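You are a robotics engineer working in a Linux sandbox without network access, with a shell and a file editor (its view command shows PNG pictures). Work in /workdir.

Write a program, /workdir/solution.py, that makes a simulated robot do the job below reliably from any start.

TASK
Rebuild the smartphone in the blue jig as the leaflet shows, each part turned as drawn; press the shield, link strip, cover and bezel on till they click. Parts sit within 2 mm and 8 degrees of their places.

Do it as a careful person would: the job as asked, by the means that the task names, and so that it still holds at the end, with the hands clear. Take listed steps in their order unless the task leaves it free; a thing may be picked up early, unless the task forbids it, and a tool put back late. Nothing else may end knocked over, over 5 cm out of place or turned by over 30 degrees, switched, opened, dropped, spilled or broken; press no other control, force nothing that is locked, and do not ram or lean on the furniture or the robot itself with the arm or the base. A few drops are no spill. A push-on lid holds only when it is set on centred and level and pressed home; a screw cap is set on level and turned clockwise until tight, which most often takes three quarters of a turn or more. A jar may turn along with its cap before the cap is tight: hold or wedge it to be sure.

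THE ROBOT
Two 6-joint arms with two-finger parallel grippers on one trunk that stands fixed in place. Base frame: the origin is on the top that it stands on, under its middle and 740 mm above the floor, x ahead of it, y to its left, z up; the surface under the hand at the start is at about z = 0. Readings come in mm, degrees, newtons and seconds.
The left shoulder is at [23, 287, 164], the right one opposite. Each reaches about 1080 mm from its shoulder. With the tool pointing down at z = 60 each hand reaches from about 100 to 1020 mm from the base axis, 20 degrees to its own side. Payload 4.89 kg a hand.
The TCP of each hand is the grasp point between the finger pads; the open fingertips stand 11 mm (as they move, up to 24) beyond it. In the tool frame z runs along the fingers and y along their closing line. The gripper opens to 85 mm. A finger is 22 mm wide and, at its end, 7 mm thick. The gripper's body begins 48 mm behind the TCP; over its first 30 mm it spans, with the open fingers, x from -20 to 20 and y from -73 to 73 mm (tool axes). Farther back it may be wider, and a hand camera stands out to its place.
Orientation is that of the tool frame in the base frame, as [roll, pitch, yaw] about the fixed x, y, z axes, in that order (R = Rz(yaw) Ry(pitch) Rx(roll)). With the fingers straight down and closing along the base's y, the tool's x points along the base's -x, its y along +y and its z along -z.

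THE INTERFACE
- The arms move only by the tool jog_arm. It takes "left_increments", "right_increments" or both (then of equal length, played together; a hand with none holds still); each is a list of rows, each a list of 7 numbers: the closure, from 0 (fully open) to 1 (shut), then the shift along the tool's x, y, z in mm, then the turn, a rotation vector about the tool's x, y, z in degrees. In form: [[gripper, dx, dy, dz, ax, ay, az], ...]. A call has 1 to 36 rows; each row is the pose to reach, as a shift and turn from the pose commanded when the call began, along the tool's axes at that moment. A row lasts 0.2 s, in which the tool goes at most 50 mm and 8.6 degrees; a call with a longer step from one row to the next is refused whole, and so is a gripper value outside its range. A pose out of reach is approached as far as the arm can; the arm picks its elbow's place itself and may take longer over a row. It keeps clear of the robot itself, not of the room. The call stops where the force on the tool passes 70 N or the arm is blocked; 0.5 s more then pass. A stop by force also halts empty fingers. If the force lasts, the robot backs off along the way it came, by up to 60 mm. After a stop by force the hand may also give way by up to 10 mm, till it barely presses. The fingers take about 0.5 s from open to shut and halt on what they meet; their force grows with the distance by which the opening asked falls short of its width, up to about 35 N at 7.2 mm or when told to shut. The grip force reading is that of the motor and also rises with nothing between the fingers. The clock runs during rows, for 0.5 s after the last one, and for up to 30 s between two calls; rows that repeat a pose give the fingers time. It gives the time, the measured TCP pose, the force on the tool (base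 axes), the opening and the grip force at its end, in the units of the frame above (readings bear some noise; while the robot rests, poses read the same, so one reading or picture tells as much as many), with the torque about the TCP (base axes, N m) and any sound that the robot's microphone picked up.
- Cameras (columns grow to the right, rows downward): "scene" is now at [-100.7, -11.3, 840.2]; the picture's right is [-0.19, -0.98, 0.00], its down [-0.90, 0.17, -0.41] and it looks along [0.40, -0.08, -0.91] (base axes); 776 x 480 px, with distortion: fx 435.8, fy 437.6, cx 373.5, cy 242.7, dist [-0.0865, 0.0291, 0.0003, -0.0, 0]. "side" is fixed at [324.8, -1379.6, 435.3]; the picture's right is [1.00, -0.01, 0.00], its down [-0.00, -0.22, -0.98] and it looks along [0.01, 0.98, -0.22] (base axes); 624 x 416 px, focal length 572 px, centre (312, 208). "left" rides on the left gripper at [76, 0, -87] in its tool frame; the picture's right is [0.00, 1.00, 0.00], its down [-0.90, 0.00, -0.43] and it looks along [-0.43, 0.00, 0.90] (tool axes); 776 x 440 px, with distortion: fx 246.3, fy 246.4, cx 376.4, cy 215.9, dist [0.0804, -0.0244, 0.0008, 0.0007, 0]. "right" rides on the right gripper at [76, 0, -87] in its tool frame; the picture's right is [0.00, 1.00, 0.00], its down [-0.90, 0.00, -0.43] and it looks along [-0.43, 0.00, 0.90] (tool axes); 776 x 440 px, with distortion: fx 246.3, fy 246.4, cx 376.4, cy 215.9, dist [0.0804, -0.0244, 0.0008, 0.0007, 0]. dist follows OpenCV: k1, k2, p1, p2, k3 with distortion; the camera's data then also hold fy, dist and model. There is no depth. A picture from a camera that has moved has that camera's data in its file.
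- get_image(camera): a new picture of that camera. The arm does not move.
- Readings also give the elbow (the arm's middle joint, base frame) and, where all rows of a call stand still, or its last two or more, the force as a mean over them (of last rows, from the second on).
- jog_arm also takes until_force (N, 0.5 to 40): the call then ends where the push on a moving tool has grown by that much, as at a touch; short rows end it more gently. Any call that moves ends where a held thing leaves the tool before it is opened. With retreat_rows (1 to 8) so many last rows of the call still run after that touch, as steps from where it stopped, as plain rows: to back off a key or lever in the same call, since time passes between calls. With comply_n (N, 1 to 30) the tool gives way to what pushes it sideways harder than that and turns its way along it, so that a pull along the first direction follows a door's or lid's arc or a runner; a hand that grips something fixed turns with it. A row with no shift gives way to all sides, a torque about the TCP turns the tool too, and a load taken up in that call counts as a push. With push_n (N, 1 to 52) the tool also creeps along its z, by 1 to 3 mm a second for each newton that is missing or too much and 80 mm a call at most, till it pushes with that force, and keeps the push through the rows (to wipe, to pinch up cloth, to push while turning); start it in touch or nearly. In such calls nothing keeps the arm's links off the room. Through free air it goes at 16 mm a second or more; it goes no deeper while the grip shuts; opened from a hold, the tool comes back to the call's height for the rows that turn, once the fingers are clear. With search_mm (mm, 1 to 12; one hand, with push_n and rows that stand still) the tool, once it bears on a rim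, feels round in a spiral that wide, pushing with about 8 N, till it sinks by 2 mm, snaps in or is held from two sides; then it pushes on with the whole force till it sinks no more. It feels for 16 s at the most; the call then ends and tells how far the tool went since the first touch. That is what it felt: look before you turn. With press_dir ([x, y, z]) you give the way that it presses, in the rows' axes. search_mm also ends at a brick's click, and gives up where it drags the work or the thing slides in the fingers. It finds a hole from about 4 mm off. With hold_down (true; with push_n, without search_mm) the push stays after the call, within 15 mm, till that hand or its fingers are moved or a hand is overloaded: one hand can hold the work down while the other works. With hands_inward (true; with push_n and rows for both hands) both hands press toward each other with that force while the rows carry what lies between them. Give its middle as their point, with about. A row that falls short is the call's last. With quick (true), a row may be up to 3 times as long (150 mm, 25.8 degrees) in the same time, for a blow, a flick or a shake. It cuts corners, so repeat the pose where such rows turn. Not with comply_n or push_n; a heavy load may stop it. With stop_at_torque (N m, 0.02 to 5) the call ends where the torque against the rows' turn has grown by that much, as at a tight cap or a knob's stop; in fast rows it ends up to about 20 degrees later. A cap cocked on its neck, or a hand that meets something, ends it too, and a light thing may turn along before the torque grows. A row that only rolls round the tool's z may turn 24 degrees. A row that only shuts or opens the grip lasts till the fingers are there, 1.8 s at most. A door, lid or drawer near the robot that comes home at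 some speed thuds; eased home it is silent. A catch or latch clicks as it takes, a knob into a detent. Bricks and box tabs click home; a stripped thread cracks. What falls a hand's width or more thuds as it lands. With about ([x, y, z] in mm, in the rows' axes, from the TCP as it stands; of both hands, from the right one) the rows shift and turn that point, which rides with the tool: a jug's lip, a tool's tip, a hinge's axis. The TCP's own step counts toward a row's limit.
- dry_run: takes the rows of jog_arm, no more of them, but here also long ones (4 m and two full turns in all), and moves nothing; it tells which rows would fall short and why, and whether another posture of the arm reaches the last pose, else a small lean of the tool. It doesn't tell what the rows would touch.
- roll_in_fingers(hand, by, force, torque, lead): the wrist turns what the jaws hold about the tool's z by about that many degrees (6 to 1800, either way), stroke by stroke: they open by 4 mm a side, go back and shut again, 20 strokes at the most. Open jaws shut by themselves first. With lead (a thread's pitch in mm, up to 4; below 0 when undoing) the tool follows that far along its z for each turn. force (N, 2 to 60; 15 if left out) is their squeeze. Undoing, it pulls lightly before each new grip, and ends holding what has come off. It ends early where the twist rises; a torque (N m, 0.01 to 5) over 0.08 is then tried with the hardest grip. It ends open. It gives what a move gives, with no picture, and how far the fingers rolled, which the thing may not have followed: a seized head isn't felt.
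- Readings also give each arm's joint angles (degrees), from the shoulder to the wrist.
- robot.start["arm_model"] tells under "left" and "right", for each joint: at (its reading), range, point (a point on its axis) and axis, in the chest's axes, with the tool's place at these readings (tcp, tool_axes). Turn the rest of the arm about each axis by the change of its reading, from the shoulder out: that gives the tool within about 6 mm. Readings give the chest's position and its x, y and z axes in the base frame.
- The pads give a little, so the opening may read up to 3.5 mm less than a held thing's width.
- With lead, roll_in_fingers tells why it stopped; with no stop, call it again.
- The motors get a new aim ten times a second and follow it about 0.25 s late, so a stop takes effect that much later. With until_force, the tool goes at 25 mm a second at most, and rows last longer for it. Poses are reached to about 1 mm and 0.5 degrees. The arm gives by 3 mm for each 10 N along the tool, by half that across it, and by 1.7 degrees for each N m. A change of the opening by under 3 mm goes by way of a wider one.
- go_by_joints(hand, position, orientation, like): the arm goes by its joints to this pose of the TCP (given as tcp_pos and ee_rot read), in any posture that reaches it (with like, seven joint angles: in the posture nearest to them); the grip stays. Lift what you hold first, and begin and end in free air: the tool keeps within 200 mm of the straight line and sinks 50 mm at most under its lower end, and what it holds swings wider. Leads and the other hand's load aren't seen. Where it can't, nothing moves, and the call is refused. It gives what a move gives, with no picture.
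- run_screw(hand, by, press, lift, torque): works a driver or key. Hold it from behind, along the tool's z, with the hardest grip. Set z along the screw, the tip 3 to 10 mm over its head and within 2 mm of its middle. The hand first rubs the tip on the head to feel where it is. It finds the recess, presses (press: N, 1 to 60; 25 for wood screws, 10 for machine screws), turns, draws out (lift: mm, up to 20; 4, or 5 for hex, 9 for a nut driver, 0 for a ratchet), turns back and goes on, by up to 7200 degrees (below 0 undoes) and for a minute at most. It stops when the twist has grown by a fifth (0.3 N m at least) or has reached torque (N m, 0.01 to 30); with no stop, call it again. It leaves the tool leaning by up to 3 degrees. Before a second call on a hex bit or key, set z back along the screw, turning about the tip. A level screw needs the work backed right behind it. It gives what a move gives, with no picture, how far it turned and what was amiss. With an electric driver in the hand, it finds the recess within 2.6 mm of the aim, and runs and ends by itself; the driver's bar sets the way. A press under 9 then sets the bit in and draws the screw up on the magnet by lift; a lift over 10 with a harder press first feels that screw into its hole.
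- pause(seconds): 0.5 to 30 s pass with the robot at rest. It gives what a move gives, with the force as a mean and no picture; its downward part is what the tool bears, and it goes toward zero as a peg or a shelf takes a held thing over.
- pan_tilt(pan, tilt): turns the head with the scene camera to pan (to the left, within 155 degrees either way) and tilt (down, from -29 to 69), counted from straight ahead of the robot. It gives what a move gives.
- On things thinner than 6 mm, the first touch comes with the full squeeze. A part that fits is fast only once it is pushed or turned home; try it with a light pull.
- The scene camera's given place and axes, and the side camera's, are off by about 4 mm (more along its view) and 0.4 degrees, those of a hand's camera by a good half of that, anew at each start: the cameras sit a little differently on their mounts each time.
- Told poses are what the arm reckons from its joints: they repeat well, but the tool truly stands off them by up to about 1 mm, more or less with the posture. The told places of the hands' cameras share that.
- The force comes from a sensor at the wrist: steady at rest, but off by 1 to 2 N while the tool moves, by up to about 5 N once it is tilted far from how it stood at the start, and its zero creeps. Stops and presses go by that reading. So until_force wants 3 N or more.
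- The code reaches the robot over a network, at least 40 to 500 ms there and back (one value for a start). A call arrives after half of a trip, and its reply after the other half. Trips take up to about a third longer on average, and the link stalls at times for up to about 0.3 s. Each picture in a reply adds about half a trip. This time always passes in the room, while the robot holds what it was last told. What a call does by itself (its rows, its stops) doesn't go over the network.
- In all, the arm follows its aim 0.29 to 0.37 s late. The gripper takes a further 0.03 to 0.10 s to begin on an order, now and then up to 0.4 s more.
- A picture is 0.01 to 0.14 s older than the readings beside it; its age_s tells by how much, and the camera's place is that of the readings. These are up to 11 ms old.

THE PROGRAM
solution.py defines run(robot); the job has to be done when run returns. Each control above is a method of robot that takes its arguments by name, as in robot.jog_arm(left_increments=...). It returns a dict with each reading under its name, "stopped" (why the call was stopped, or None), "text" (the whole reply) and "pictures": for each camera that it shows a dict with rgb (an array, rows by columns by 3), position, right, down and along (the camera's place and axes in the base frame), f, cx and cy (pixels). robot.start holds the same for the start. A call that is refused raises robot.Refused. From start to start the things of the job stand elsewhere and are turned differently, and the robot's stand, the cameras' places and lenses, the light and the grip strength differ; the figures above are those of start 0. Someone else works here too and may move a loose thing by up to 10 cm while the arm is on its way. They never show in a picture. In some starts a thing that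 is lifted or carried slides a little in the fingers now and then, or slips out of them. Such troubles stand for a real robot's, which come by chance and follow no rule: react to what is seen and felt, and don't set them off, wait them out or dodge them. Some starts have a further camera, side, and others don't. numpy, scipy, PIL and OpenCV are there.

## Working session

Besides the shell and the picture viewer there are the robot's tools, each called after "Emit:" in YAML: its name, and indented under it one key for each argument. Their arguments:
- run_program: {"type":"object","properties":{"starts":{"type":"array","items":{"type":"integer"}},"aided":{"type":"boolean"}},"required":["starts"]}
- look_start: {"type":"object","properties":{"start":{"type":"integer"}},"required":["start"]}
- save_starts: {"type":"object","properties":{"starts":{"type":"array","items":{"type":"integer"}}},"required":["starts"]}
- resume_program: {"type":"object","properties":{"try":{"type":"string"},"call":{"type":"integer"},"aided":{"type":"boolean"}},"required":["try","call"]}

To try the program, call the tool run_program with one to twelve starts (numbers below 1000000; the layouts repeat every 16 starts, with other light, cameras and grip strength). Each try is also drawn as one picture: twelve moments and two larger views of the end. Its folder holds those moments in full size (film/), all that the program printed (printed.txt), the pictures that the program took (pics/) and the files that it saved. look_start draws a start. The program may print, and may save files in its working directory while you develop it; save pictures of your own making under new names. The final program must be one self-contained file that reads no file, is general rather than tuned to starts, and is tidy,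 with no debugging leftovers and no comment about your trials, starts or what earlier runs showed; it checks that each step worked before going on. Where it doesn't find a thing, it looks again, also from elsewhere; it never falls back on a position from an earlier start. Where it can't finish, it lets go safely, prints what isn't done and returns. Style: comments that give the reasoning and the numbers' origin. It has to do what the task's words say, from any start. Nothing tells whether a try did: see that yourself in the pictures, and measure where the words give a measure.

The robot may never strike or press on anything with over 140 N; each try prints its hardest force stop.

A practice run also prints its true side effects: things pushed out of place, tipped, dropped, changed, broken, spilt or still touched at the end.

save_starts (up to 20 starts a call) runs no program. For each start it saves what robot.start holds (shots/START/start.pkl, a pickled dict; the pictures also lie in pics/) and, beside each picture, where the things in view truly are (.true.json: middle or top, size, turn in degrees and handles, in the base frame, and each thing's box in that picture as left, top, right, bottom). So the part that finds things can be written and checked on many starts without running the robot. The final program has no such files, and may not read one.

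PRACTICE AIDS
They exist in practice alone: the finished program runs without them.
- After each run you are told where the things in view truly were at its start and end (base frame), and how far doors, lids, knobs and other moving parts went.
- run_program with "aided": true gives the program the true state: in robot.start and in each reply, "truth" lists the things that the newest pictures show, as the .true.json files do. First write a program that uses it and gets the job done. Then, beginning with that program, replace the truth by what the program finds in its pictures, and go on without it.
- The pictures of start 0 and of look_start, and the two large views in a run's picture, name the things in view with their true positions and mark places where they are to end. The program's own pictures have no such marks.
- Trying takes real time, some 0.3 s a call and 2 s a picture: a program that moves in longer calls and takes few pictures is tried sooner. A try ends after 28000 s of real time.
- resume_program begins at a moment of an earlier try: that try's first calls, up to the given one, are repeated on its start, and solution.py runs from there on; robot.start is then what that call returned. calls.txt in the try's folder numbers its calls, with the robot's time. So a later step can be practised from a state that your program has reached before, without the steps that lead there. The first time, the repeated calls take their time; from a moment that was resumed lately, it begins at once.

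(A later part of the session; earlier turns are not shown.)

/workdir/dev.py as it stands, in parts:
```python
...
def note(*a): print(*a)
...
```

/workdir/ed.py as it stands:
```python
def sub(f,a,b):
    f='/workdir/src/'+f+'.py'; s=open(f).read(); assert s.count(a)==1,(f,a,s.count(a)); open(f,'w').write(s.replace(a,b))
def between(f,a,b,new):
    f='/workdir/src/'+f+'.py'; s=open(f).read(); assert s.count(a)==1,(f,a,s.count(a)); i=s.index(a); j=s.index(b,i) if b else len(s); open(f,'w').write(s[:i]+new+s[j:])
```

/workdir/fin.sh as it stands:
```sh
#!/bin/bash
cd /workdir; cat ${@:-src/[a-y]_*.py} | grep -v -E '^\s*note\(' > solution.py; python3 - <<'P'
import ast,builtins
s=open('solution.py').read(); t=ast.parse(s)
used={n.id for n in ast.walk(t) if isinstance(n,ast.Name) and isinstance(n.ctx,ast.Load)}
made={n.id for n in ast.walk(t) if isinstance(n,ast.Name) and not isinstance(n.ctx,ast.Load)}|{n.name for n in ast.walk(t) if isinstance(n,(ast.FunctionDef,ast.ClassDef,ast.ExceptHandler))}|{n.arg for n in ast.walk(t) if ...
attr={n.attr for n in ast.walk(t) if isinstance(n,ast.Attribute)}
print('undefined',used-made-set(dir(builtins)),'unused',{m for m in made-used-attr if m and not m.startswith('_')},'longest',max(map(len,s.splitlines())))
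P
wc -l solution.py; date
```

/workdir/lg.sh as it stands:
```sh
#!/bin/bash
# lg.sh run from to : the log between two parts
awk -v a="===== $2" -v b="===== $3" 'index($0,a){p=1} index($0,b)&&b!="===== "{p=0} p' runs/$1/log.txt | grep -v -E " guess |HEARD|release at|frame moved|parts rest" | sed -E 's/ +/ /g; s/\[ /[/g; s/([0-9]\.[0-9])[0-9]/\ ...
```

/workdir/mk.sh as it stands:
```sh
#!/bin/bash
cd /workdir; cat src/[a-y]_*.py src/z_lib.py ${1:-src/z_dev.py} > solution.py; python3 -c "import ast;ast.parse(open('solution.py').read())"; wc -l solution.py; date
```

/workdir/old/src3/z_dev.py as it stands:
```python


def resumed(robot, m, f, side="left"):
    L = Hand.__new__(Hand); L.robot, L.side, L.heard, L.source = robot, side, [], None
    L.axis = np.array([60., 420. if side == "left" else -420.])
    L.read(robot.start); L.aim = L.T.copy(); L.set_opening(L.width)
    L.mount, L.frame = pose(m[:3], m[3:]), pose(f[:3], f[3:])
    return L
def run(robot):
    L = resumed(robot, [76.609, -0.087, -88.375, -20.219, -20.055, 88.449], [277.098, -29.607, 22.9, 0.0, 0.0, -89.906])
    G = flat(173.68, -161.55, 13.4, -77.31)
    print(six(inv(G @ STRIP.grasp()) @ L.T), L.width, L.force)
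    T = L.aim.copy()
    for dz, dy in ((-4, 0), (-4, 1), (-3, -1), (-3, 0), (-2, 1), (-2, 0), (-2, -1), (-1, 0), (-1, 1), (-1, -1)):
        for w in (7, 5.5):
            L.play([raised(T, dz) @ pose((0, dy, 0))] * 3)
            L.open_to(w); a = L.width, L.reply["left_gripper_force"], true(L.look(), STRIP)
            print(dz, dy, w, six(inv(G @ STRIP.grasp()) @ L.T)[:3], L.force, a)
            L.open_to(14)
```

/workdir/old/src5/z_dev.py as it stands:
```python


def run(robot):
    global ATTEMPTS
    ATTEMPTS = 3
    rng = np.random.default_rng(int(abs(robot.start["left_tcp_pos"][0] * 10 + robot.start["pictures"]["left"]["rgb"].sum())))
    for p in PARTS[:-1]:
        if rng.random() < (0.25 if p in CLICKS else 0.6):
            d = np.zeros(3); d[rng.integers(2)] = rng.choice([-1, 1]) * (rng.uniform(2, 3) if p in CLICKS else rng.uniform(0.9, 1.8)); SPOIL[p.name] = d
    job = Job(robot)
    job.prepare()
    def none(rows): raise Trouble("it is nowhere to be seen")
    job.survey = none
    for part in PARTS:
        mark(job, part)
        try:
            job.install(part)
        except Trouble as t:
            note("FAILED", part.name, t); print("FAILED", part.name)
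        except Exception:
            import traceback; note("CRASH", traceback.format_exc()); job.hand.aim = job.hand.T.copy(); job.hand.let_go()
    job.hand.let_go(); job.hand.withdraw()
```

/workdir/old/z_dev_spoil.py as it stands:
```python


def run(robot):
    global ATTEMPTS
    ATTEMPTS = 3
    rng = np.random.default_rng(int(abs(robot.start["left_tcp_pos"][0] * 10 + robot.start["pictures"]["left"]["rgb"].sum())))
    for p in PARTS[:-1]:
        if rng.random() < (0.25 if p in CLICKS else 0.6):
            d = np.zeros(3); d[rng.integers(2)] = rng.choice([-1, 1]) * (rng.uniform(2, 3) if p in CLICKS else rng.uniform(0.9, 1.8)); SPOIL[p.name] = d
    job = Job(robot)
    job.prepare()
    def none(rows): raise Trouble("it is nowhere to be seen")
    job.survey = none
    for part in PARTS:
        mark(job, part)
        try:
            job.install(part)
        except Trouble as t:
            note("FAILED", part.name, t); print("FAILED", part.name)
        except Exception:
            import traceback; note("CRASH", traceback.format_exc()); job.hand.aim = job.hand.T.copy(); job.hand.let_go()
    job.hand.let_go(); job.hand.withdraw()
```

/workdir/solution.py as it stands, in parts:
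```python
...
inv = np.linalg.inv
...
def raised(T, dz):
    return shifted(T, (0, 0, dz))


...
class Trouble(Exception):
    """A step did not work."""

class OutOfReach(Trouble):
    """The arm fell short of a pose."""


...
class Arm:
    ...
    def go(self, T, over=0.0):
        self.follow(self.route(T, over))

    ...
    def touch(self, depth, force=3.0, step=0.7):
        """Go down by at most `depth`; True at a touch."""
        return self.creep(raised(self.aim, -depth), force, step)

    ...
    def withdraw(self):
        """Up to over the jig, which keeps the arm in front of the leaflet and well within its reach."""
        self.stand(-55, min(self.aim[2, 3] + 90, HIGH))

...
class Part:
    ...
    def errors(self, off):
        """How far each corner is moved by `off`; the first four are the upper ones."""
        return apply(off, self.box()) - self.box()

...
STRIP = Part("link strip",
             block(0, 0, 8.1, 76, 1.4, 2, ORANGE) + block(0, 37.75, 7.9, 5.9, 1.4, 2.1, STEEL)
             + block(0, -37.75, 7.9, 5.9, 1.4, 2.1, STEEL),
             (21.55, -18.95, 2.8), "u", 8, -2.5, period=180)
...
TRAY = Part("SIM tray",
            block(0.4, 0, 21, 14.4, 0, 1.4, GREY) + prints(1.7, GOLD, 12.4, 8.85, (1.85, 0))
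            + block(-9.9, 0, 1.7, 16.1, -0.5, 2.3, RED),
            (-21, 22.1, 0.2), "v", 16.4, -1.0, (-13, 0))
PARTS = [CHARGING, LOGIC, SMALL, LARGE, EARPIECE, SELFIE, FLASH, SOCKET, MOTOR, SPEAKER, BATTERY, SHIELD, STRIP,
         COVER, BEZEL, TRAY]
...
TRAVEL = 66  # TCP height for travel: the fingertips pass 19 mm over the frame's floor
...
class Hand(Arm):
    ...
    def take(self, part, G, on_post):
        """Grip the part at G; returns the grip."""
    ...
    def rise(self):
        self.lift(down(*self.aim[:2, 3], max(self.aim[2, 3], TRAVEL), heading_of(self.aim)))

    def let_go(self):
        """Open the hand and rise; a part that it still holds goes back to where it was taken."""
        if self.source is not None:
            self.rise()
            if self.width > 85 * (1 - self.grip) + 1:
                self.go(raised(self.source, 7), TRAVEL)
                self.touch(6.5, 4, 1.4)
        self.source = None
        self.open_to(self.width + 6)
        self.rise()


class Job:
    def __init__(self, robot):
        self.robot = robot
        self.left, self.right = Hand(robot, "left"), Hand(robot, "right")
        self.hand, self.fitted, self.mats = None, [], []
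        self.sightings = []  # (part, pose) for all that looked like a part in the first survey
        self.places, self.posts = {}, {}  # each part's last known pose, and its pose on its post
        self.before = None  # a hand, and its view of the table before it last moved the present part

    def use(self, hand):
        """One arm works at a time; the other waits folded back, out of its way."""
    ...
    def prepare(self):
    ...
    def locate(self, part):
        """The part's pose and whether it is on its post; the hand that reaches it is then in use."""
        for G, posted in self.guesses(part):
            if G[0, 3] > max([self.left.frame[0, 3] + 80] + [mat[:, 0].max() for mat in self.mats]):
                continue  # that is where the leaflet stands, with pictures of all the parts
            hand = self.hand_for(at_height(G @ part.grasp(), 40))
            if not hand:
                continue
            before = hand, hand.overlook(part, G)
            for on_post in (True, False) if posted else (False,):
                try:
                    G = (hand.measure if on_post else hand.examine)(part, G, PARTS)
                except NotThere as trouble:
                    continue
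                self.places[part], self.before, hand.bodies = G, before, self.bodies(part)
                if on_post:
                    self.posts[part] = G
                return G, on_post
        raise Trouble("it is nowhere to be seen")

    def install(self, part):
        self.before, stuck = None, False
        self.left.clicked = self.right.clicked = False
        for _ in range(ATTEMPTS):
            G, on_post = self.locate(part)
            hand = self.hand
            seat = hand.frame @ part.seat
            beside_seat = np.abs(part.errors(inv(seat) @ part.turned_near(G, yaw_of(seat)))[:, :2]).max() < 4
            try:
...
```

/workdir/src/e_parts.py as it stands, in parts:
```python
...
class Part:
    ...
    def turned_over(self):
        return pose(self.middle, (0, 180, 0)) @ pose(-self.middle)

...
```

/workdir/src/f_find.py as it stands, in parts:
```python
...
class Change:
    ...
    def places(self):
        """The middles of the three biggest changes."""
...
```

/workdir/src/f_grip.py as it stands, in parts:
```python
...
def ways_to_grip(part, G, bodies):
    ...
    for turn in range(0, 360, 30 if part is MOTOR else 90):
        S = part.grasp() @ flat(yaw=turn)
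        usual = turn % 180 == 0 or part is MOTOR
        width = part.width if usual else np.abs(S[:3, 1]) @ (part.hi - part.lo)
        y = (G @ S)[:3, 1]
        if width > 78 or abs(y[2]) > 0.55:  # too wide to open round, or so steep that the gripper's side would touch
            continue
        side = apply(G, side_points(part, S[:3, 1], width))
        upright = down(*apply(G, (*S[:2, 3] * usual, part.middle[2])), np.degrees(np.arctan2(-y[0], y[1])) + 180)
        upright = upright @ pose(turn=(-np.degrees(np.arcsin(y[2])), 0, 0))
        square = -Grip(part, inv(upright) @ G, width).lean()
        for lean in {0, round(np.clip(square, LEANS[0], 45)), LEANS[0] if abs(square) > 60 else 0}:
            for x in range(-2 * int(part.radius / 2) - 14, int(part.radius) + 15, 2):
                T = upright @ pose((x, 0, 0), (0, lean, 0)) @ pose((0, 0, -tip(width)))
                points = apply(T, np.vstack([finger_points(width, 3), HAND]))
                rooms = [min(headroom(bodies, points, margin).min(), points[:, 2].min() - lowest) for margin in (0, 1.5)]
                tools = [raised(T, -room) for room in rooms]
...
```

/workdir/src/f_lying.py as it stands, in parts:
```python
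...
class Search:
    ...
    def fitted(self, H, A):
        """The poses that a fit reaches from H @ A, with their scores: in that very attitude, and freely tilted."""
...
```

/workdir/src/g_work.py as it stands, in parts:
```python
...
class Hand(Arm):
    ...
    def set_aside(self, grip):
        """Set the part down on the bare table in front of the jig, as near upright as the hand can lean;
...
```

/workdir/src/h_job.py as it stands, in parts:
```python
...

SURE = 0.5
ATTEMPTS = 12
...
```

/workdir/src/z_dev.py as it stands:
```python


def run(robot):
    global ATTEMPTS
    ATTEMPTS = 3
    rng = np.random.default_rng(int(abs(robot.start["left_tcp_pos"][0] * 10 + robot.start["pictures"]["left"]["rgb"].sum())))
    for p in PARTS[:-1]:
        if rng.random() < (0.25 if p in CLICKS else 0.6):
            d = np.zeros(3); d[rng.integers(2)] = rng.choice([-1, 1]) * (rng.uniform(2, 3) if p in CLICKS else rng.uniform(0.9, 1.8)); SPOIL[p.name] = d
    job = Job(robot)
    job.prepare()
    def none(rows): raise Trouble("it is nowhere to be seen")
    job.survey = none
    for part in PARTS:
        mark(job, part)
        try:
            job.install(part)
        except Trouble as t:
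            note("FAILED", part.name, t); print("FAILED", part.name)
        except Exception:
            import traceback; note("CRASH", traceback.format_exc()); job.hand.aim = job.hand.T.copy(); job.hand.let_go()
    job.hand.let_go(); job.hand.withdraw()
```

```bash
cd /workdir && cat t63.py; cat old/z_dev_spoil.py | head -5; ls old/src4 old/src5; cat old/src4/z_dev.py | head -40
```

```text
from t62 import *
import sys, dev, os
for kv in os.environ.get('P','').split(): k,v=kv.split('='); setattr(dev,k,eval(v))
from multiprocessing import Pool
dev.note=lambda *a:None
BY={p.name:p for p in PARTS}
def world(r,name,v):
    log=open(r+'/log.txt').read(); F=frame_of(r,v); num=lambda s:[float(x) for x in s.split()]
    B=jig_bodies(F)
    for a,w,h in re.findall(r' mat \[(.*?)\] (\S+) (\S+)',log):
        a=num(a); B.append(slab(flat(a[0],a[1],F[2,3]+MAT_TOP,a[2]),float(w),float(h),0))
    for n,a in re.findall(r' stock (.*?) \[(.*?)\]',log):
        a=num(a); p=BY[n]; B.append(slab(flat(a[0],a[1],F[2,3]+POST,a[2]),*(p.hi-p.lo)[:2]/2+1,0))
    for p in PARTS:
        t=v.truth.get(TRUE.get(p.name,p.name))
        if t and p.name!=name: B+=p.bodies(flat(*t['centre'][:2],t['foot_top_z'][0],t['yaw']))
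    return F,B
def change_of(r,name,g,p,F):
    n=name.replace(' ','_'); a=[f for f in sorted(glob.glob(f'{r}/*_{n}_guesses.pkl')) if f<g[0]]
    if not a: return None
    A=lv(a[-1]); b=[lv(f) for f in sorted(glob.glob(f'{r}/*_{n}_overlook.pkl')) if f<a[-1]]; b=[v for v in b if norm((v.tool-A.tool)[:3,3])<3]
    t=b and b[-1].truth.get(TRUE.get(name,name))
    if not t: return None
    last=flat(*t['centre'][:2],t['foot_top_z'][0],t['yaw'])
    return Change(b[-1],A,(last[:2,3]+F[:2,3])/2,F[2,3]+POST,np.abs(last[:2,3]-F[:2,3])+260,apply(last,p.box(3)))
def job(c):
    r,name,g,t=c; V=[lv(f) for f in g]; p=BY[name]; F,B=world(r,name,V[-1]); t0=time.process_time()
    rng=np.random.default_rng(int(t['centre'][0])); G=flat(*(t['centre'][:2]+rng.uniform(-6,6,2)),13)
    ch=change_of(r,name,g,p,F)
    if ch:
        P=[q for q in ch.places() if norm(q[:2,3]-t['centre'][:2])<20+p.radius/3]
        if P: G=P[0]
        else: ch=None
    try: R=[(*Search(p,V,B,F,ch).best(G,p.radius/3+(12 if ch else 24)),0)]
    except NotThere: R=[(0,np.eye(4),0)]
    def desc(H):
        b=apply(H,p.box()); return np.r_[apply(H,p.middle)[:2]-t['centre'][:2],b[:,2].max()-t['foot_top_z'][1],np.degrees(np.arccos(np.clip(H[2,2],-1,1)))]
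    t1=time.process_time(); W=ways_to_grip(p,R[0][1],B); g=W and W[0]; T=g and R[0][1]@inv(g.held)
    way=g and f"{time.process_time()-t1:.1f}s n{len(W)} tips {apply(inv(g.held),(0,0,tip(g.width))).round(1)} w{g.width:.0f} lean {np.degrees(np.arctan2(T[2,0],-T[2,2])):.0f}->{g.lean():.0f} y.y {abs(g.held[1,:2]).max():.2f} {g.ready}"
    good=lambda d:norm(d[:2])<2.2 and abs(d[2])<3.5 and abs(d[3]-t['tilt'])<14
    d=desc(R[0][1]); ok=good(d)
    return ok,f"{r[-3:]} {name[:9]:9s} {'ch' if ch else '--'} tilt {t['tilt']:3d} z{t['centre'][2]:.0f} {time.process_time()-t0:.0f}s "+f'{R[0][0]:.2f} {d.round(0) if not ok else ""} {way}'.replace('  ',' ').replace('  ',' '),R,d
if __name__=='__main__':
    C=pickle.load(open('tmp/cases.pkl','rb')); idx=[int(a) for a in sys.argv[1:]] or range(len(C))
    R=Pool(2).map(job,[C[i] for i in idx],1); pickle.dump(R,open('tmp/res.pkl','wb'))
    for i,(ok,s,_,d) in zip(idx,R):
        if not ok or C[i][3]['tilt']>5 or 'True' not in s: print(i,'ok ' if ok else 'BAD',s)
    print(sum(r[0] for r in R),'of',len(R),'scores',np.sort([r[2][0][0] for r in R if r[0]]).round(2))


def run(robot):
    global ATTEMPTS
    ATTEMPTS = 3
old/src4:
a_geom.py
b_view.py
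c_fit.py
d_arm.py
e_parts.py
f_find.py
f_grip.py
g_work.py
h_job.py
z_dev.py
z_dry.py
z_lib.py

old/src5:
a_geom.py
b_view.py
c_fit.py
d_arm.py
e_parts.py
f_find.py
f_grip.py
g_work.py
h_job.py
z_dev.py
z_dry.py
z_lib.py


def run(robot):
    global ATTEMPTS
    ATTEMPTS = 4
    job = Job(robot)
    job.prepare()
    for part in PARTS:
        mark(job, part)
        try:
            job.install(part)
        except Trouble as t:
            note("FAILED", part.name, t); print("FAILED", part.name)
        except Exception:
            import traceback; note("CRASH", traceback.format_exc()); job.hand.aim = job.hand.T.copy(); job.hand.let_go()
    job.hand.let_go(); job.hand.withdraw()
```

```bash
cd /workdir && export OMP_NUM_THREADS=1 OPENBLAS_NUM_THREADS=1 && python3 - <<'P'
from ed import *
sub('f_grip',"np.degrees(np.arctan2(-y[0], y[1])) + 180)","np.degrees(np.arctan2(-y[0], y[1])))")
sub('d_arm','''class OutOfReach(Trouble):''','''class GivingUp(Exception):
    """The job cannot go on."""


class OutOfReach(Trouble):''')
sub('h_job','''raise Trouble("it is nowhere to be seen")''','''raise GivingUp(f"the {part.name} is nowhere to be seen")''')
between('h_job','''    def install(self, part):''','''SURE = 0.5''','''    def attempt(self, part):
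        """One go at the part; True once it is home. One that is not held fit for the phone is set down anew."""
        G, sure, on_post = self.locate(part)
        hand = self.hand
        seat = hand.frame @ part.seat
        beside_seat = G[2, 2] > 0.7 and np.abs(part.errors(inv(seat) @ G)[:, :2]).max() < 4
        if part is TRAY or self.stuck or not beside_seat:
            if part is STRIP and self.stuck:
                G = G @ part.turned_over()  # the likeliest reason why it did not click
            grip, self.stuck = hand.take(part, G, on_post), False
            if not (grip.ready and sure):
                self.places[part] = hand.set_aside(grip)
                return False
            (hand.slide_in if part is TRAY else hand.place)(grip)
        if part is not TRAY and not hand.seat(part, self.fitted):
            self.stuck = True
            raise Trouble("it does not sit in its place")
        return True

    def install(self, part):
        self.before, self.stuck = None, False
        for hand in (self.left, self.right):
            hand.clicked, hand.tried = False, []
        for _ in range(ATTEMPTS):
            try:
                if self.attempt(part):
                    self.fitted.append(part)
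                    return
            except Trouble as trouble:
                print(f"{part.name}: {trouble}")
                note("TROUBLE", str(trouble)[:150])
                self.hand.let_go()
        raise GivingUp(f"the {part.name} could not be fitted")


''')
between('h_job','''def run(robot):''',None,'''def run(robot):
    job = Job(robot)
    try:
        job.prepare()
        for part in PARTS:
            job.install(part)
        print("The phone is rebuilt.")
    except (GivingUp, Trouble, robot.Refused) as reason:
        print(f"Stopped: {reason}. Not fitted:", ", ".join(p.name for p in PARTS if p not in job.fitted))
    if job.hand:
        with suppress(Trouble, robot.Refused):
            job.hand.let_go()
            job.hand.withdraw()
''')
sub('h_job','''        self.before = None  # a hand, and its view of the table before it last moved the present part
''','''        self.before = None  # a hand, and its view of the table before it last moved the present part
        self.stuck = False  # whether the present part lies by its seat and will not go home
''')
sub('g_work','''    def let_go(self):
        """Open the hand and rise; a part that it still holds goes back to where it was taken."""
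        if self.source is not None:
            self.rise()
            if self.width > 85 * (1 - self.grip) + 1:
                self.go(raised(self.source, 7), TRAVEL)
                self.touch(6.5, 4, 1.4)
''','''    def let_go(self):
        """Open the hand and rise; a part that it still holds goes back to where it was taken."""
        if self.source is not None:
            self.rise()
            if self.width > 85 * (1 - self.grip) + 1:
                with suppress(Trouble):
                    self.go(raised(self.source, 7), TRAVEL)
                    self.touch(6.5, 4, 1.4)
''')
P
cat > src/z_dev.py <<'P'


def run(robot):
    global RNG, ATTEMPTS
    ATTEMPTS = 8
    RNG = np.random.default_rng(int(abs(robot.start["left_tcp_pos"][0] * 10 + robot.start["pictures"]["left"]["rgb"].sum())))
    for p in PARTS:
        if RNG.random() < 0.4:
            DROP[p.name] = 0 if RNG.random() < 0.7 else RNG.choice([-30, 40])
    note("drops", dict(DROP))
    job = Job(robot)
    job.prepare()
    for part in PARTS:
        try:
            job.install(part)
        except GivingUp as t:
            note("FAILED", part.name, t); print("FAILED", part.name)
        except Exception:
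            import traceback; note("CRASH", traceback.format_exc()); print("CRASH", part.name); job.hand.aim = job.hand.T.copy(); job.hand.let_go()
    job.hand.let_go(); job.hand.withdraw()
P
./fin.sh; cp old/fallback_037.py solution.py; cat dev.py; time python3 t63.py
```

```text
undefined set() unused {'run'} longest 131
1449 solution.py
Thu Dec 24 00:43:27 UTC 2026
import pickle, glob, time
for f in sorted(glob.glob('/workdir/src/[a-y]_*.py')): exec(compile(open(f).read(), f, 'exec'))
from vis import save, load, gam, grid
def sheet(patches, k=4, n=5):
    out=[]
    for p in patches:
        a=np.zeros((p.shape[0]*p.shape[1],3)); b=a.copy(); a[p.edge]=p.rgb; b[p.edge]=p.drawn
        out.append(np.vstack([a.reshape(p.shape)[::-1,::-1],b.reshape(p.shape)[::-1,::-1]]))
    return tile([cv2.resize(o,None,fx=k,fy=k,interpolation=cv2.INTER_NEAREST) for o in out],n)
def tile(ims,n):
    rows=[]
    for i in range(0,len(ims),n):
        r=ims[i:i+n]; h=max(a.shape[0] for a in r)
        rows.append(np.hstack([np.pad(a,((0,h-a.shape[0]+4),(0,4),(0,0))) for a in r]))
    w=max(a.shape[1] for a in rows)
    return np.vstack([np.pad(a,((0,0),(0,w-a.shape[1]),(0,0))) for a in rows])
np.set_printoptions(suppress=True, linewidth=200, precision=2)
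def fingers(T,w):
    out=[]
    for s in (1,-1):
        c=np.array([[x,s*(w/2+y),tip(w)-z] for x in (-12,12) for y,z in ((-0.5,-0.5),(8,-0.5),(-0.5,45),(22,45))])
        out.append(apply(T,c))
        out.append(apply(T,[[x,s*y,z] for x in (-20,20) for y,z in ((w/2-6,-22),(w/2+22,-22),(10,-70),(75,-70))]))
    out.append(apply(T,[[x,y,z] for x in (-38,38) for y in (-40,40) for z in (-70,-50)]))
    return out
def lv(f):
    v=View.__new__(View); v.__dict__=pickle.load(open(f,'rb'))
    if v.rgb.ndim<3: v.rgb=cv2.imdecode(v.rgb,1)
    return v
def crop(v,X,w,h,k):
    c=v.pixel(np.array([X],float))[0]
    im=cv2.getRectSubPix(v.rgb,(w,h),tuple(map(float,c)))[::-1,::-1]
    return cv2.resize(im,None,fx=k,fy=k,interpolation=cv2.INTER_CUBIC)
def label(im,t):
    im=np.ascontiguousarray(im); cv2.putText(im,t,(3,14),0,0.5,(255,255,0),1); return im
def six(T): return np.r_[T[:3, 3], turn_of(T)]
NOM=pose((76,0,-87)); NOM[:3,:3]=Rotation.from_matrix(np.array([[0,1,0],[-0.902,0,-0.431],[-0.431,0,0.902]]).T).as_matrix()
def note(*a): print(*a)
def refine2(views, faces, G, spread, **k):
    x, P = fit(views, lambda x: (faces, [inv(v.T) @ G @ pose(x[:3], x[3:]) for v in views]), spread, **k)
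    return G @ pose(x[:3], x[3:]), P
def overlay(v,faces,G,X,w,h,k):
    c=v.pixel(np.array([X],float))[0]
    im=np.ascontiguousarray(gam(cv2.resize(cv2.getRectSubPix(v.rgb,(w,h),tuple(map(float,c))),None,fx=k,fy=k,interpolation=cv2.INTER_CUBIC),0.6))
    for f in faces:
        p=((v.pixel(apply(G,f[0]))-c+[(w-1)/2,(h-1)/2]+0.5)*k-0.5).astype(np.float32)
        cv2.polylines(im,[(cv2.convexHull(p)*16).astype(int)],True,(255,0,0),1,cv2.LINE_AA,4)
    return im[::-1,::-1]
def _plan(self, T, w, h, step):
    nx, ny = round(w / step), round(h / step)
    a, b = np.meshgrid((np.arange(nx) - (nx - 1) / 2) * step, ((ny - 1) / 2 - np.arange(ny)) * step)
    uv = self.pixel(apply(T, np.stack([a, b, 0 * a], -1))).astype(np.float32)
    return cv2.remap(self.rgb, uv[..., 0], uv[..., 1], cv2.INTER_LINEAR)
View.plan=_plan
0 ok  101 charging  ch tilt   8 z5 11s 0.63 0.9s n102 tips [-0.5 -0.4 -1.5] w12 lean -0->8 y.y 1.00 True
2 BAD 101 small cam ch tilt 180 z8 4s 0.20 [ 3. 1. 2. 135.] 0.5s n44 tips [-0. -1.6 1.6] w13 lean -35->100 y.y 1.00 False
3 ok  101 small cam ch tilt 180 z8 5s 0.40 0.8s n139 tips [ 0.1 -3.8 0. ] w13 lean -35->140 y.y 1.00 False
5 ok  101 selfie ca ch tilt 180 z7 3s 0.50 0.7s n24 tips [ 0. -8. -1.2] w11 lean -35->145 y.y 1.00 False
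7 ok  101 headphone ch tilt 180 z2 8s 0.91 0.9s n121 tips [ 0.2 -5.5 -2.2] w11 lean -35->139 y.y 1.00 False
8 ok  101 loudspeak ch tilt  22 z13 8s 0.78 0.8s n162 tips [-1.6 -0.1 -1.7] w12 lean -22->-0 y.y 1.00 True
9 ok  101 battery   ch tilt   6 z5 6s 0.62 2.3s n107 tips [-1. 0.1 -3.4] w46 lean -0->10 y.y 1.00 True
12 BAD 101 back cove ch tilt   5 z15 10s 0.46 [ 0. -1. -4. 0.] 0.5s n154 tips [-0. -0. 0.] w60 lean -0->-0 y.y 1.00 True
13 ok  101 camera be ch tilt  20 z11 13s 0.81 0.8s n144 tips [-0.2 0. 2.5] w30 lean -0->-0 y.y 1.00 True
15 ok  104 logic boa ch tilt  23 z14 13s 0.78 0.9s n75 tips [ 5.2 -0. -1.3] w36 lean 22->0 y.y 1.00 True
19 BAD 104 earpiece  ch tilt  90 z10 6s 0.18 [ 0. 2. 5. 135.] 0.4s n89 tips [-10.8 -0. -4. ] w10 lean -35->100 y.y 1.00 False
22 ok  104 vibration ch tilt  14 z26 5s 0.73 2.4s n108 tips [9.9 0. 0.6] w11 lean -9->0 y.y 1.00 True
24 ok  104 loudspeak ch tilt  15 z29 9s 0.92 1.3s n141 tips [-0.5 0.1 0.3] w12 lean -0->15 y.y 1.00 True
25 BAD 104 battery   ch tilt   0 z7 6s 0.40 [ 0. -0. 5. 11.] 2.2s n60 tips [-0.3 -0.1 0.5] w46 lean -0->10 y.y 1.00 True
26 ok  104 steel shi ch tilt 180 z1 7s 0.78 1.5s n90 tips [-0. 0. -3.] w18 lean -35->145 y.y 1.00 False
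27 BAD 104 link stri ch tilt  90 z9 16s 0.23 [-1. 1. -4. 91.] []
29 ok  200 flash     ch tilt   0 z25 3s 0.90 []
31 BAD 201 SIM tray  -- tilt   0 z24 13s 0.40 [ 24. -17. 10. 39.] 0.8s n26 tips [-0.1 -1.8 3.1] w22 lean -0->-39 y.y 1.00 False
35 BAD 205 steel shi ch tilt 103 z14 8s 0.28 [ -3. 2. 2. 128.] []
36 BAD 205 link stri ch tilt 180 z6 17s 0.77 [-0. -0. 1. 11.] 1.3s n104 tips [ 0.1 30. 0. ] w8 lean -0->1 y.y 1.00 True
38 BAD 207 headphone ch tilt   8 z26 10s -0.02 [ -4. 1. 4. 161.] 1.1s n76 tips [-0.6 4.5 -3.5] w11 lean -35->128 y.y 1.00 False
45 ok  213 SIM tray  ch tilt  53 z12 13s 0.87 0.7s n53 tips [ 0.5 -5.1 -3. ] w22 lean -0->53 y.y 1.00 False
40 of 49 scores [0.39 0.39 0.4  0.5  0.62 0.63 0.65 0.65 0.67 0.72 0.73 0.73 0.74 0.75 0.76 0.78 0.78 0.78 0.79 0.8  0.81 0.81 0.82 0.84 0.85 0.85 0.85 0.87 0.87 0.87 0.88 0.88 0.89 0.9  0.91 0.92 0.93 0.94 0.95
 0.98]
real	3m34.287s
user	7m1.035s
sys	0m0.600s
```

```bash
cd /workdir && ./mk.sh
```

```text
1569 solution.py
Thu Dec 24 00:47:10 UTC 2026
```

Emit:
run_program:
  starts: [101,104]
  aided: true

```text
start 101: the program ran to its end; ended at 1807 s after 1088 calls; force stops 0; side effects: none; picture: runs/038_start101/film.png
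truly, at the start (base frame, mm): large camera middle [389.0, 172.0, 16.0], turned -84.0 degrees; small camera middle [313.0, 169.0, 16.0], turned -88.0 degrees; selfie camera middle [325.0, 114.0, 15.0], turned -83.0 degrees; flash module middle [327.0, 58.0, 15.0], turned -92.0 degrees; earpiece middle [393.0, 60.0, 15.0], turned -87.0 degrees; vibration motor middle [284.0, -214.0, 15.0], turned -73.0 degrees; loudspeaker middle [230.0, -308.0, 15.0], turned -68.0 degrees; headphone socket middle [233.0, -231.0, 15.0], turned -75.0 degrees; flat battery middle [341.0, -171.0, 15.0], turned -68.0 degrees; charging board middle [171.0, -259.0, 15.0], turned -71.0 degrees; logic board middle [391.0, 116.0, 15.0], turned -84.0 degrees; sim tray middle [212.0, 101.0, 14.0], turned -88.0 degrees; steel shield middle [265.0, 56.0, 14.0], turned -88.0 degrees; link strip middle [245.0, -174.0, 14.0], turned -71.0 degrees; back cover middle [338.0, -272.0, 15.0], turned -71.0 degrees; camera bezel middle [231.0, 167.0, 15.0], turned -88.0 degrees
truly, at the end (base frame, mm): large camera middle [333.0, -11.0, 26.0], turned -90.0 degrees; small camera middle [316.0, -11.0, 26.0], turned -90.0 degrees; earpiece middle [336.0, -45.0, 25.0], turned 90.0 degrees; vibration motor middle [235.0, -9.0, 25.0], turned -93.0 degrees; loudspeaker middle [235.0, -32.0, 25.0], turned -90.0 degrees; headphone socket middle [221.0, -9.0, 25.0], turned -90.0 degrees; flat battery middle [265.0, -25.0, 25.0], turned -90.0 degrees; charging board middle [221.0, -37.0, 25.0], turned -90.0 degrees; logic board middle [310.0, -40.0, 25.0], turned -90.0 degrees; sim tray middle [299.0, -10.0, 24.0], turned -90.0 degrees; steel shield middle [146.0, -23.0, 1.0], turned 56.0 degrees; link strip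 middle [259.0, -52.0, 27.0], turned -90.0 degrees; back cover middle [277.0, -30.0, 28.0], turned -90.0 degrees; camera bezel middle [325.0, -17.0, 31.0], turned -90.0 degrees; smartphone frame middle [277.0, -30.0, 23.0], turned -90.0 degrees; parts rest middle [304.0, 113.0, 7.0], turned -88.0 degrees
logic board: dropped
logic board: it is not in the fingers
small camera: dropped
small camera: it is not in the fingers
small camera: it is not in the fingers
earpiece: dropped
loudspeaker: dropped
battery: dropped
steel shield: dropped
steel shield: it is not in the fingers
steel shield: it is not in the fingers
steel shield: it is not in the fingers
steel shield: the fingers met something on their way round it
steel shield: it is not in the fingers
steel shield: the fingers find no room round it
FAILED steel shield

start 104: the program ran to its end; ended at 1642 s after 1043 calls; force stops 0; side effects: none; picture: runs/038_start104/film.png
truly, at the start (base frame, mm): large camera middle [326.0, 237.0, 16.0], turned -62.0 degrees; small camera middle [256.0, 207.0, 16.0], turned -67.0 degrees; selfie camera middle [287.0, 160.0, 15.0], turned -62.0 degrees; flash module middle [309.0, 108.0, 15.0], turned -71.0 degrees; earpiece middle [370.0, 134.0, 15.0], turned -66.0 degrees; loudspeaker middle [124.0, -286.0, 15.0], turned -65.0 degrees; headphone socket middle [123.0, -209.0, 15.0], turned -71.0 degrees; flat battery middle [227.0, -142.0, 15.0], turned -64.0 degrees; charging board middle [62.0, -240.0, 15.0], turned -67.0 degrees; logic board middle [348.0, 186.0, 15.0], turned -63.0 degrees; sim tray middle [186.0, 106.0, 14.0], turned -67.0 degrees; steel shield middle [252.0, 84.0, 14.0], turned -67.0 degrees; link strip middle [131.0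, -151.0, 14.0], turned -68.0 degrees; back cover middle [230.0, -243.0, 15.0], turned -68.0 degrees; camera bezel middle [180.0, 175.0, 15.0], turned -67.0 degrees; smartphone leaflet middle [567.0, -29.0, 133.0], turned -87.0 degrees
truly, at the end (base frame, mm): large camera middle [332.0, -11.0, 26.0], turned -90.0 degrees; small camera middle [316.0, -11.0, 26.0], turned -91.0 degrees; selfie camera middle [335.0, -26.0, 25.0], turned -91.0 degrees; flash module middle [322.0, -26.0, 25.0], turned -91.0 degrees; earpiece middle [335.0, -45.0, 25.0], turned -89.0 degrees; loudspeaker middle [235.0, -31.0, 25.0], turned 90.0 degrees; headphone socket middle [157.0, -153.0, 7.0], turned 106.0 degrees; flat battery middle [266.0, -25.0, 25.0], turned -90.0 degrees; charging board middle [220.0, -37.0, 25.0], turned -90.0 degrees; logic board middle [309.0, -40.0, 25.0], turned -90.0 degrees; sim tray middle [299.0, -10.0, 24.0], turned -90.0 degrees; steel shield middle [302.0, -35.0, 27.0], turned -90.0 degrees; link strip middle [258.0, -52.0, 27.0], turned -89.0 degrees; back cover middle [277.0, -30.0, 28.0], turned -90.0 degrees; camera bezel middle [325.0, -18.0, 31.0], turned -90.0 degrees; smartphone frame middle [277.0, -30.0, 23.0], turned -90.0 degrees
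charging board: dropped
logic board: dropped
large camera: dropped
selfie camera: dropped
headphone socket: dropped
headphone socket: it is not in the fingers
headphone socket: it is not in the fingers
headphone socket: the fingers met something on their way round it
headphone socket: it is not in the fingers
headphone socket: the fingers met something on their way round it
headphone socket: it is not in the fingers
headphone socket: the fingers met something on their way round it
FAILED headphone socket
loudspeaker: dropped
link strip: it is not in the fingers
```

```bash
cd /workdir && ./lg.sh 038_start101 "logic board" "large camera" 190; echo; ./lg.sh 038_start101 "steel shield" "link strip" 190
```

```text
241 ===== logic board cpu 24.3
250 spot 0.7 [391.8 116.4 17.3 -80. ]
254 logic board at [390.9 116. 14.1 -84.3 ] ([391, 116, 15], -84, 'tilt', 0)
260 grip 35.5 35.8 [0.2 -0.6 0.4] off [-0.0 0.5 -0]
264 DROPPED row 8 of 12 frame [13.7 31.8 30.3]
264 TROUBLE dropped
271 gone 136.7177
271 changes 144.7503 [([330, -3], 8636101), ([367, 111], 112267), ([389, 94], 44889)]
289 truly ([328, -3, 29], -87, 'tilt', 0)
289 logic board found at [313.4 6.9 28.4 ] 92 tilt 0 score 0.4
313 spot 0.2 [425.6 85.7 17.3 100. ]
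322 truly ([328, -3, 29], -87, 'tilt', 0)
322 logic board found at [384.6 112.4 13.2 ] 89 tilt 180 score 0.1
322 way: tips [4. 0. 0.] w 35.8 lean 0 -> 0 True
349 TOUCHED 0.4 [0.5 0.5 1.9]
351 WIDTH 33.2 35.8
351 TROUBLE it is not in the fingers
359 gone 39.33474
359 changes 82.2151 [([223, -32], 161481), ([219, -53], 52642), ([322, -16], 33533)]
373 truly ([327, -3, 29], -89, 'tilt', 0)
373 logic board found at [219.4 -43.8 29.1] 86 tilt 0 score -0.0
399 truly ([327, -3, 29], -89, 'tilt', 0)
399 logic board found at [327.3 -2.6 28.4 ] -89 tilt 0 score 0.5
399 way: tips [4. 0. 0.] w 35.8 lean 0 -> 0 True
418 grip 36.0 35.8 [-1.5 -0.3 5.6] off [0.8 -0.0 -0.1]
421 in hand [0.2 -0.9] [0.0 0] 36.0 ([309, -40, 34], -90, 'tilt', 1) [308.9 -39.8 31.2 -90. ]
436 lies [-0.0 0.2 0.1 -0.0 0.2 0.1] rise [0.2 0.2 0.1 0] ([309, -40, 25], -90, 'tilt', 0)
436 ===== small camera cpu 76.7
444 spot 0.7 [313.9 170.6 19.2 80. ]
447 small camera at [313.0 169.3 13.4 -87.9] ([313, 169, 16], -88, 'tilt', 0)
453 grip 12.8 13 [0.4 -0.6 0.3] off [-0.0 -0.0 -0.1]
456 DROPPED row 4 of 12 frame [-122.4 37.3 24.4 ]
456 TROUBLE dropped
462 gone 138.9003
462 changes 135.8401 [([313, 126], 2832723)]
480 truly ([314, 128, 8], -88, 'tilt', 0)
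480 small camera found at [314.1 127.8 8.6] 3 tilt 6 score 0.5
480 way: tips [-3.9 -0.2 0.8] w 13.0 lean 0 -> -1 True
492 TOUCHED -0.4 [0.3 -1.1 0.8]
494 WIDTH 11.6 13.0
494 TROUBLE it is not in the fingers
503 gone 21.15234
518 truly ([315, 127, 8], -87, 'tilt', 0)
518 small camera found at [313.7 127.7 10.4] 31 tilt 17 score 0.2
518 way: tips [0.3 -15.3 -1.8] w 13 lean 0 -> -11 True
534 TOUCHED -0.6 [-0.4 0.8 1.5]
536 WIDTH 10.0 13
536 TROUBLE it is not in the fingers
542 gone 10.32821
559 truly ([315, 127, 8], -87, 'tilt', 0)
559 small camera found at [314.8 127.6 7.9] -87 tilt 1 score 0.3
559 way: tips [-0.0 -10.0 0] w 13 lean 0 -> 1 True
574 TOUCHED -0.3 [0.4 -0.4 0.9]
576 grip 13.3 13 [0.1 0.3 1. ] off [-0.2 0.0 -0.1]
580 in hand [0.1 -1.2] [-0.0 -0.1] 13.3 ([152, -30, 8], -87, 'tilt', 3) [152.0 -29.7 5.4 -87.2 ]
582 aside [151.9 -30.3 0. ] 3 1 [0.7 -0.3 0.9]
590 gone 101.5003
590 changes 146.3639 [([152, -26], 2600190), ([301, 2], 27259), ([296, -11], 9308)]
604 truly ([152, -30, 3], -87, 'tilt', 0)
604 small camera found at [152.2 -29.8 2.8] 2 tilt 0 score 0.8
604 way: tips [-0. 0. 0.] w 13 lean 0 -> 0 True
614 TOUCHED 0.0 [0.4 -0.9 1.1]
616 grip 13.3 13 [0.2 -0.7 1.1] off [-0.0 0.1 0.3]
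620 in hand [0.3 -0.6] [0.0 -0.4] 13.3 ([316, -11, 35], -89, 'tilt', 0) [316.1 -11. 32.1 -89.6 ]
632 lies [0.0 -0.2 0.0 1.5 0.1 -0.8] rise [-0.0 0.2 -0.1 0.2] ([316, -11, 26], -91, 'tilt', 0)

1038 ===== steel shield cpu 128.4
1045 spot 0.6 [264.5 54.6 15.8 90. ]
1054 truly ([265, 56, 14], -88, 'tilt', 0)
1054 steel shield found at [265.1 56.0 14.1] 92 tilt 0 score 0.8
1054 way: tips [-0. -0. -1.] w 22 lean 0 -> 0 True
1070 grip 21.9 22 [0.5 -1. 1.6] off [-0.1 0.0 -2]
1074 DROPPED row 5 of 9 frame [4.5 24.5 34.6]
1074 TROUBLE dropped
1080 gone 195.1155
1080 changes 262.6 [([300, -32], 10214937)]
1097 truly ([299, -28, 28], -91, 'tilt', 2)
1097 steel shield found at [298.2 -27.6 28] 88 tilt 0 score 0.7
1097 way: tips [-0. -0. 1.8] w 22 lean 0 -> 0 True
1118 WIDTH 20.1 22
1118 TROUBLE it is not in the fingers
1124 gone 203.9664
1124 changes 113.3046 [([327, -19], 312117), ([341, -51], 48189), ([234, -30], 13330)]
1140 truly ([299, -19, 37], 87, 'tilt', 90)
1140 steel shield found at [326.6 -22.6 27.5] -1 tilt 180 score 0.1
1162 truly ([299, -19, 37], 87, 'tilt', 90)
1162 steel shield found at [342.2 -38.5 30.5] 90 tilt 90 score -0.0
1186 truly ([299, -19, 37], 87, 'tilt', 90)
1186 steel shield found at [298.8 -11.2 25.1] 91 tilt 172 score 0.5
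1186 way: tips [0.0 -1.9 1.3] w 22 lean 0 -> 177 False
1206 grip 21.2 22 [0.2 0.3 5.8] off [0.1 -0.3 -0.3]
1210 in hand [0. -0.6] [-0. 2.5] 21.2 ([157, -31, 21], 72, 'tilt', 118) [153.9 -30.9 18.0 -52.6]
1210 SLID
1211 aside [151.9 -30.3 0. ] 1 60 [-6.3 0.2 23.2]
1220 gone 120.0973
1220 changes 114.5447 [([147, -23], 657727), ([327, -19], 289972), ([239, -31], 104111)]
1234 truly ([147, -24, 1], 58, 'tilt', 180)
1234 steel shield found at [148.7 -20.8 6.5] 148 tilt 41 score 0.1
1256 truly ([147, -24, 1], 58, 'tilt', 180)
1256 steel shield found at [334.0 -24.4 29.5] 90 tilt 0 score -0.0
1278 truly ([147, -24, 1], 58, 'tilt', 180)
1278 steel shield found at [228.2 -32.4 27] 4 tilt 165 score 0.0
1296 truly ([147, -24, 1], 58, 'tilt', 180)
1296 steel shield found at [142.9 -32.5 -7.6 ] -179 tilt 94 score 0.2
1296 way: tips [-0.0 -2.1 1] w 22 lean 41 -> 0 True
1312 TOUCHED -0.3 [-0.9 -2.7 1.5]
1314 WIDTH 19.2 22
1314 TROUBLE it is not in the fingers
1322 gone 12.40287
1336 truly ([147, -24, 1], 58, 'tilt', 180)
1336 steel shield found at [140.2 -31.3 1.5] 147 tilt 90 score 0.3
1336 way: tips [-0. -4.7 -6.3] w 22 lean -35 -> 55 False
1354 TOUCHED -0.2 [-0.9 -2.4 1.6]
1356 WIDTH 19.6 22
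1356 TROUBLE it is not in the fingers
1366 gone 33.2623
1366 changes 28.66318 [([288, -34], 363083), ([266, -139], 81950), ([269, -160], 34169)]
1371 short [156. 49. 73.] 120 (row 30: joint 6 at its end (1 is at the shoulder); short by 7.0 mm an
1371 short [60. -6. 73.] 120 (row 30: the arm would meet the robot's body; short by 7.0 mm and 8.0 
1371 short [57. -17. 73.] -150 (row 17: the arm would meet the robot's body; short by 7.0 mm and 5.0 
1380 truly ([146, -23, 1], 56, 'tilt', 180)
1380 steel shield found at [146.9 -20.8 5] -130 tilt 38 score 0.2
1432 truly ([146, -23, 1], 56, 'tilt', 180)
1432 steel shield found at [299.1 -10.7 24.6] 89 tilt 180 score 0.7
1432 way: tips [-20. 0. -2.9] w 18.0 lean -35 -> 145 False
1455 TOUCHED 2.3 [0. 1. 3.1]
1455 TROUBLE the fingers met something on their way round it
1464 gone 21.5167
1466 short [299. -11. 40.] 179 (row 10: the arm would meet the robot's body; short by 1.0 mm and 3.0 
1490 DRIFT [-1.4 2.2 -1.9 ]
1509 truly ([146, -23, 1], 56, 'tilt', 180)
1509 steel shield found at [298.9 -12.1 24.4] 90 tilt 180 score 0.7
1509 way: tips [0. 0. -3.7] w 22 lean -35 -> 145 False
1528 TOUCHED 0.4 [0. 0. 0.7]
1529 WIDTH 20.1 22
1529 TROUBLE it is not in the fingers
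1537 gone 32.87165
1537 changes 45.37788 [([275, -26], 724033), ([223, -58], 35231), ([387, 53], 12080)]
1542 short [244. -81. 73.] -120 (row 29: joint 6 at its end (1 is at the shoulder); short by 5.0 mm an
1554 truly ([146, -23, 1], 56, 'tilt', 180)
1554 steel shield found at [277.8 -36.3 28.2] 90 tilt 180 score 0.1
1554 short [299. -12. 40.] -180 (row 10: the arm would meet the robot's body; short by 3.0 mm and 8.0 
1585 DRIFT [1. 0.8 0.8 ]
1600 truly ([146, -23, 1], 56, 'tilt', 180)
1600 steel shield found at [299. -11. 24] 90 tilt 170 score 0.7
1600 TROUBLE the fingers find no room round it
1613 FAILED steel shield the steel shield could not be fitted
```

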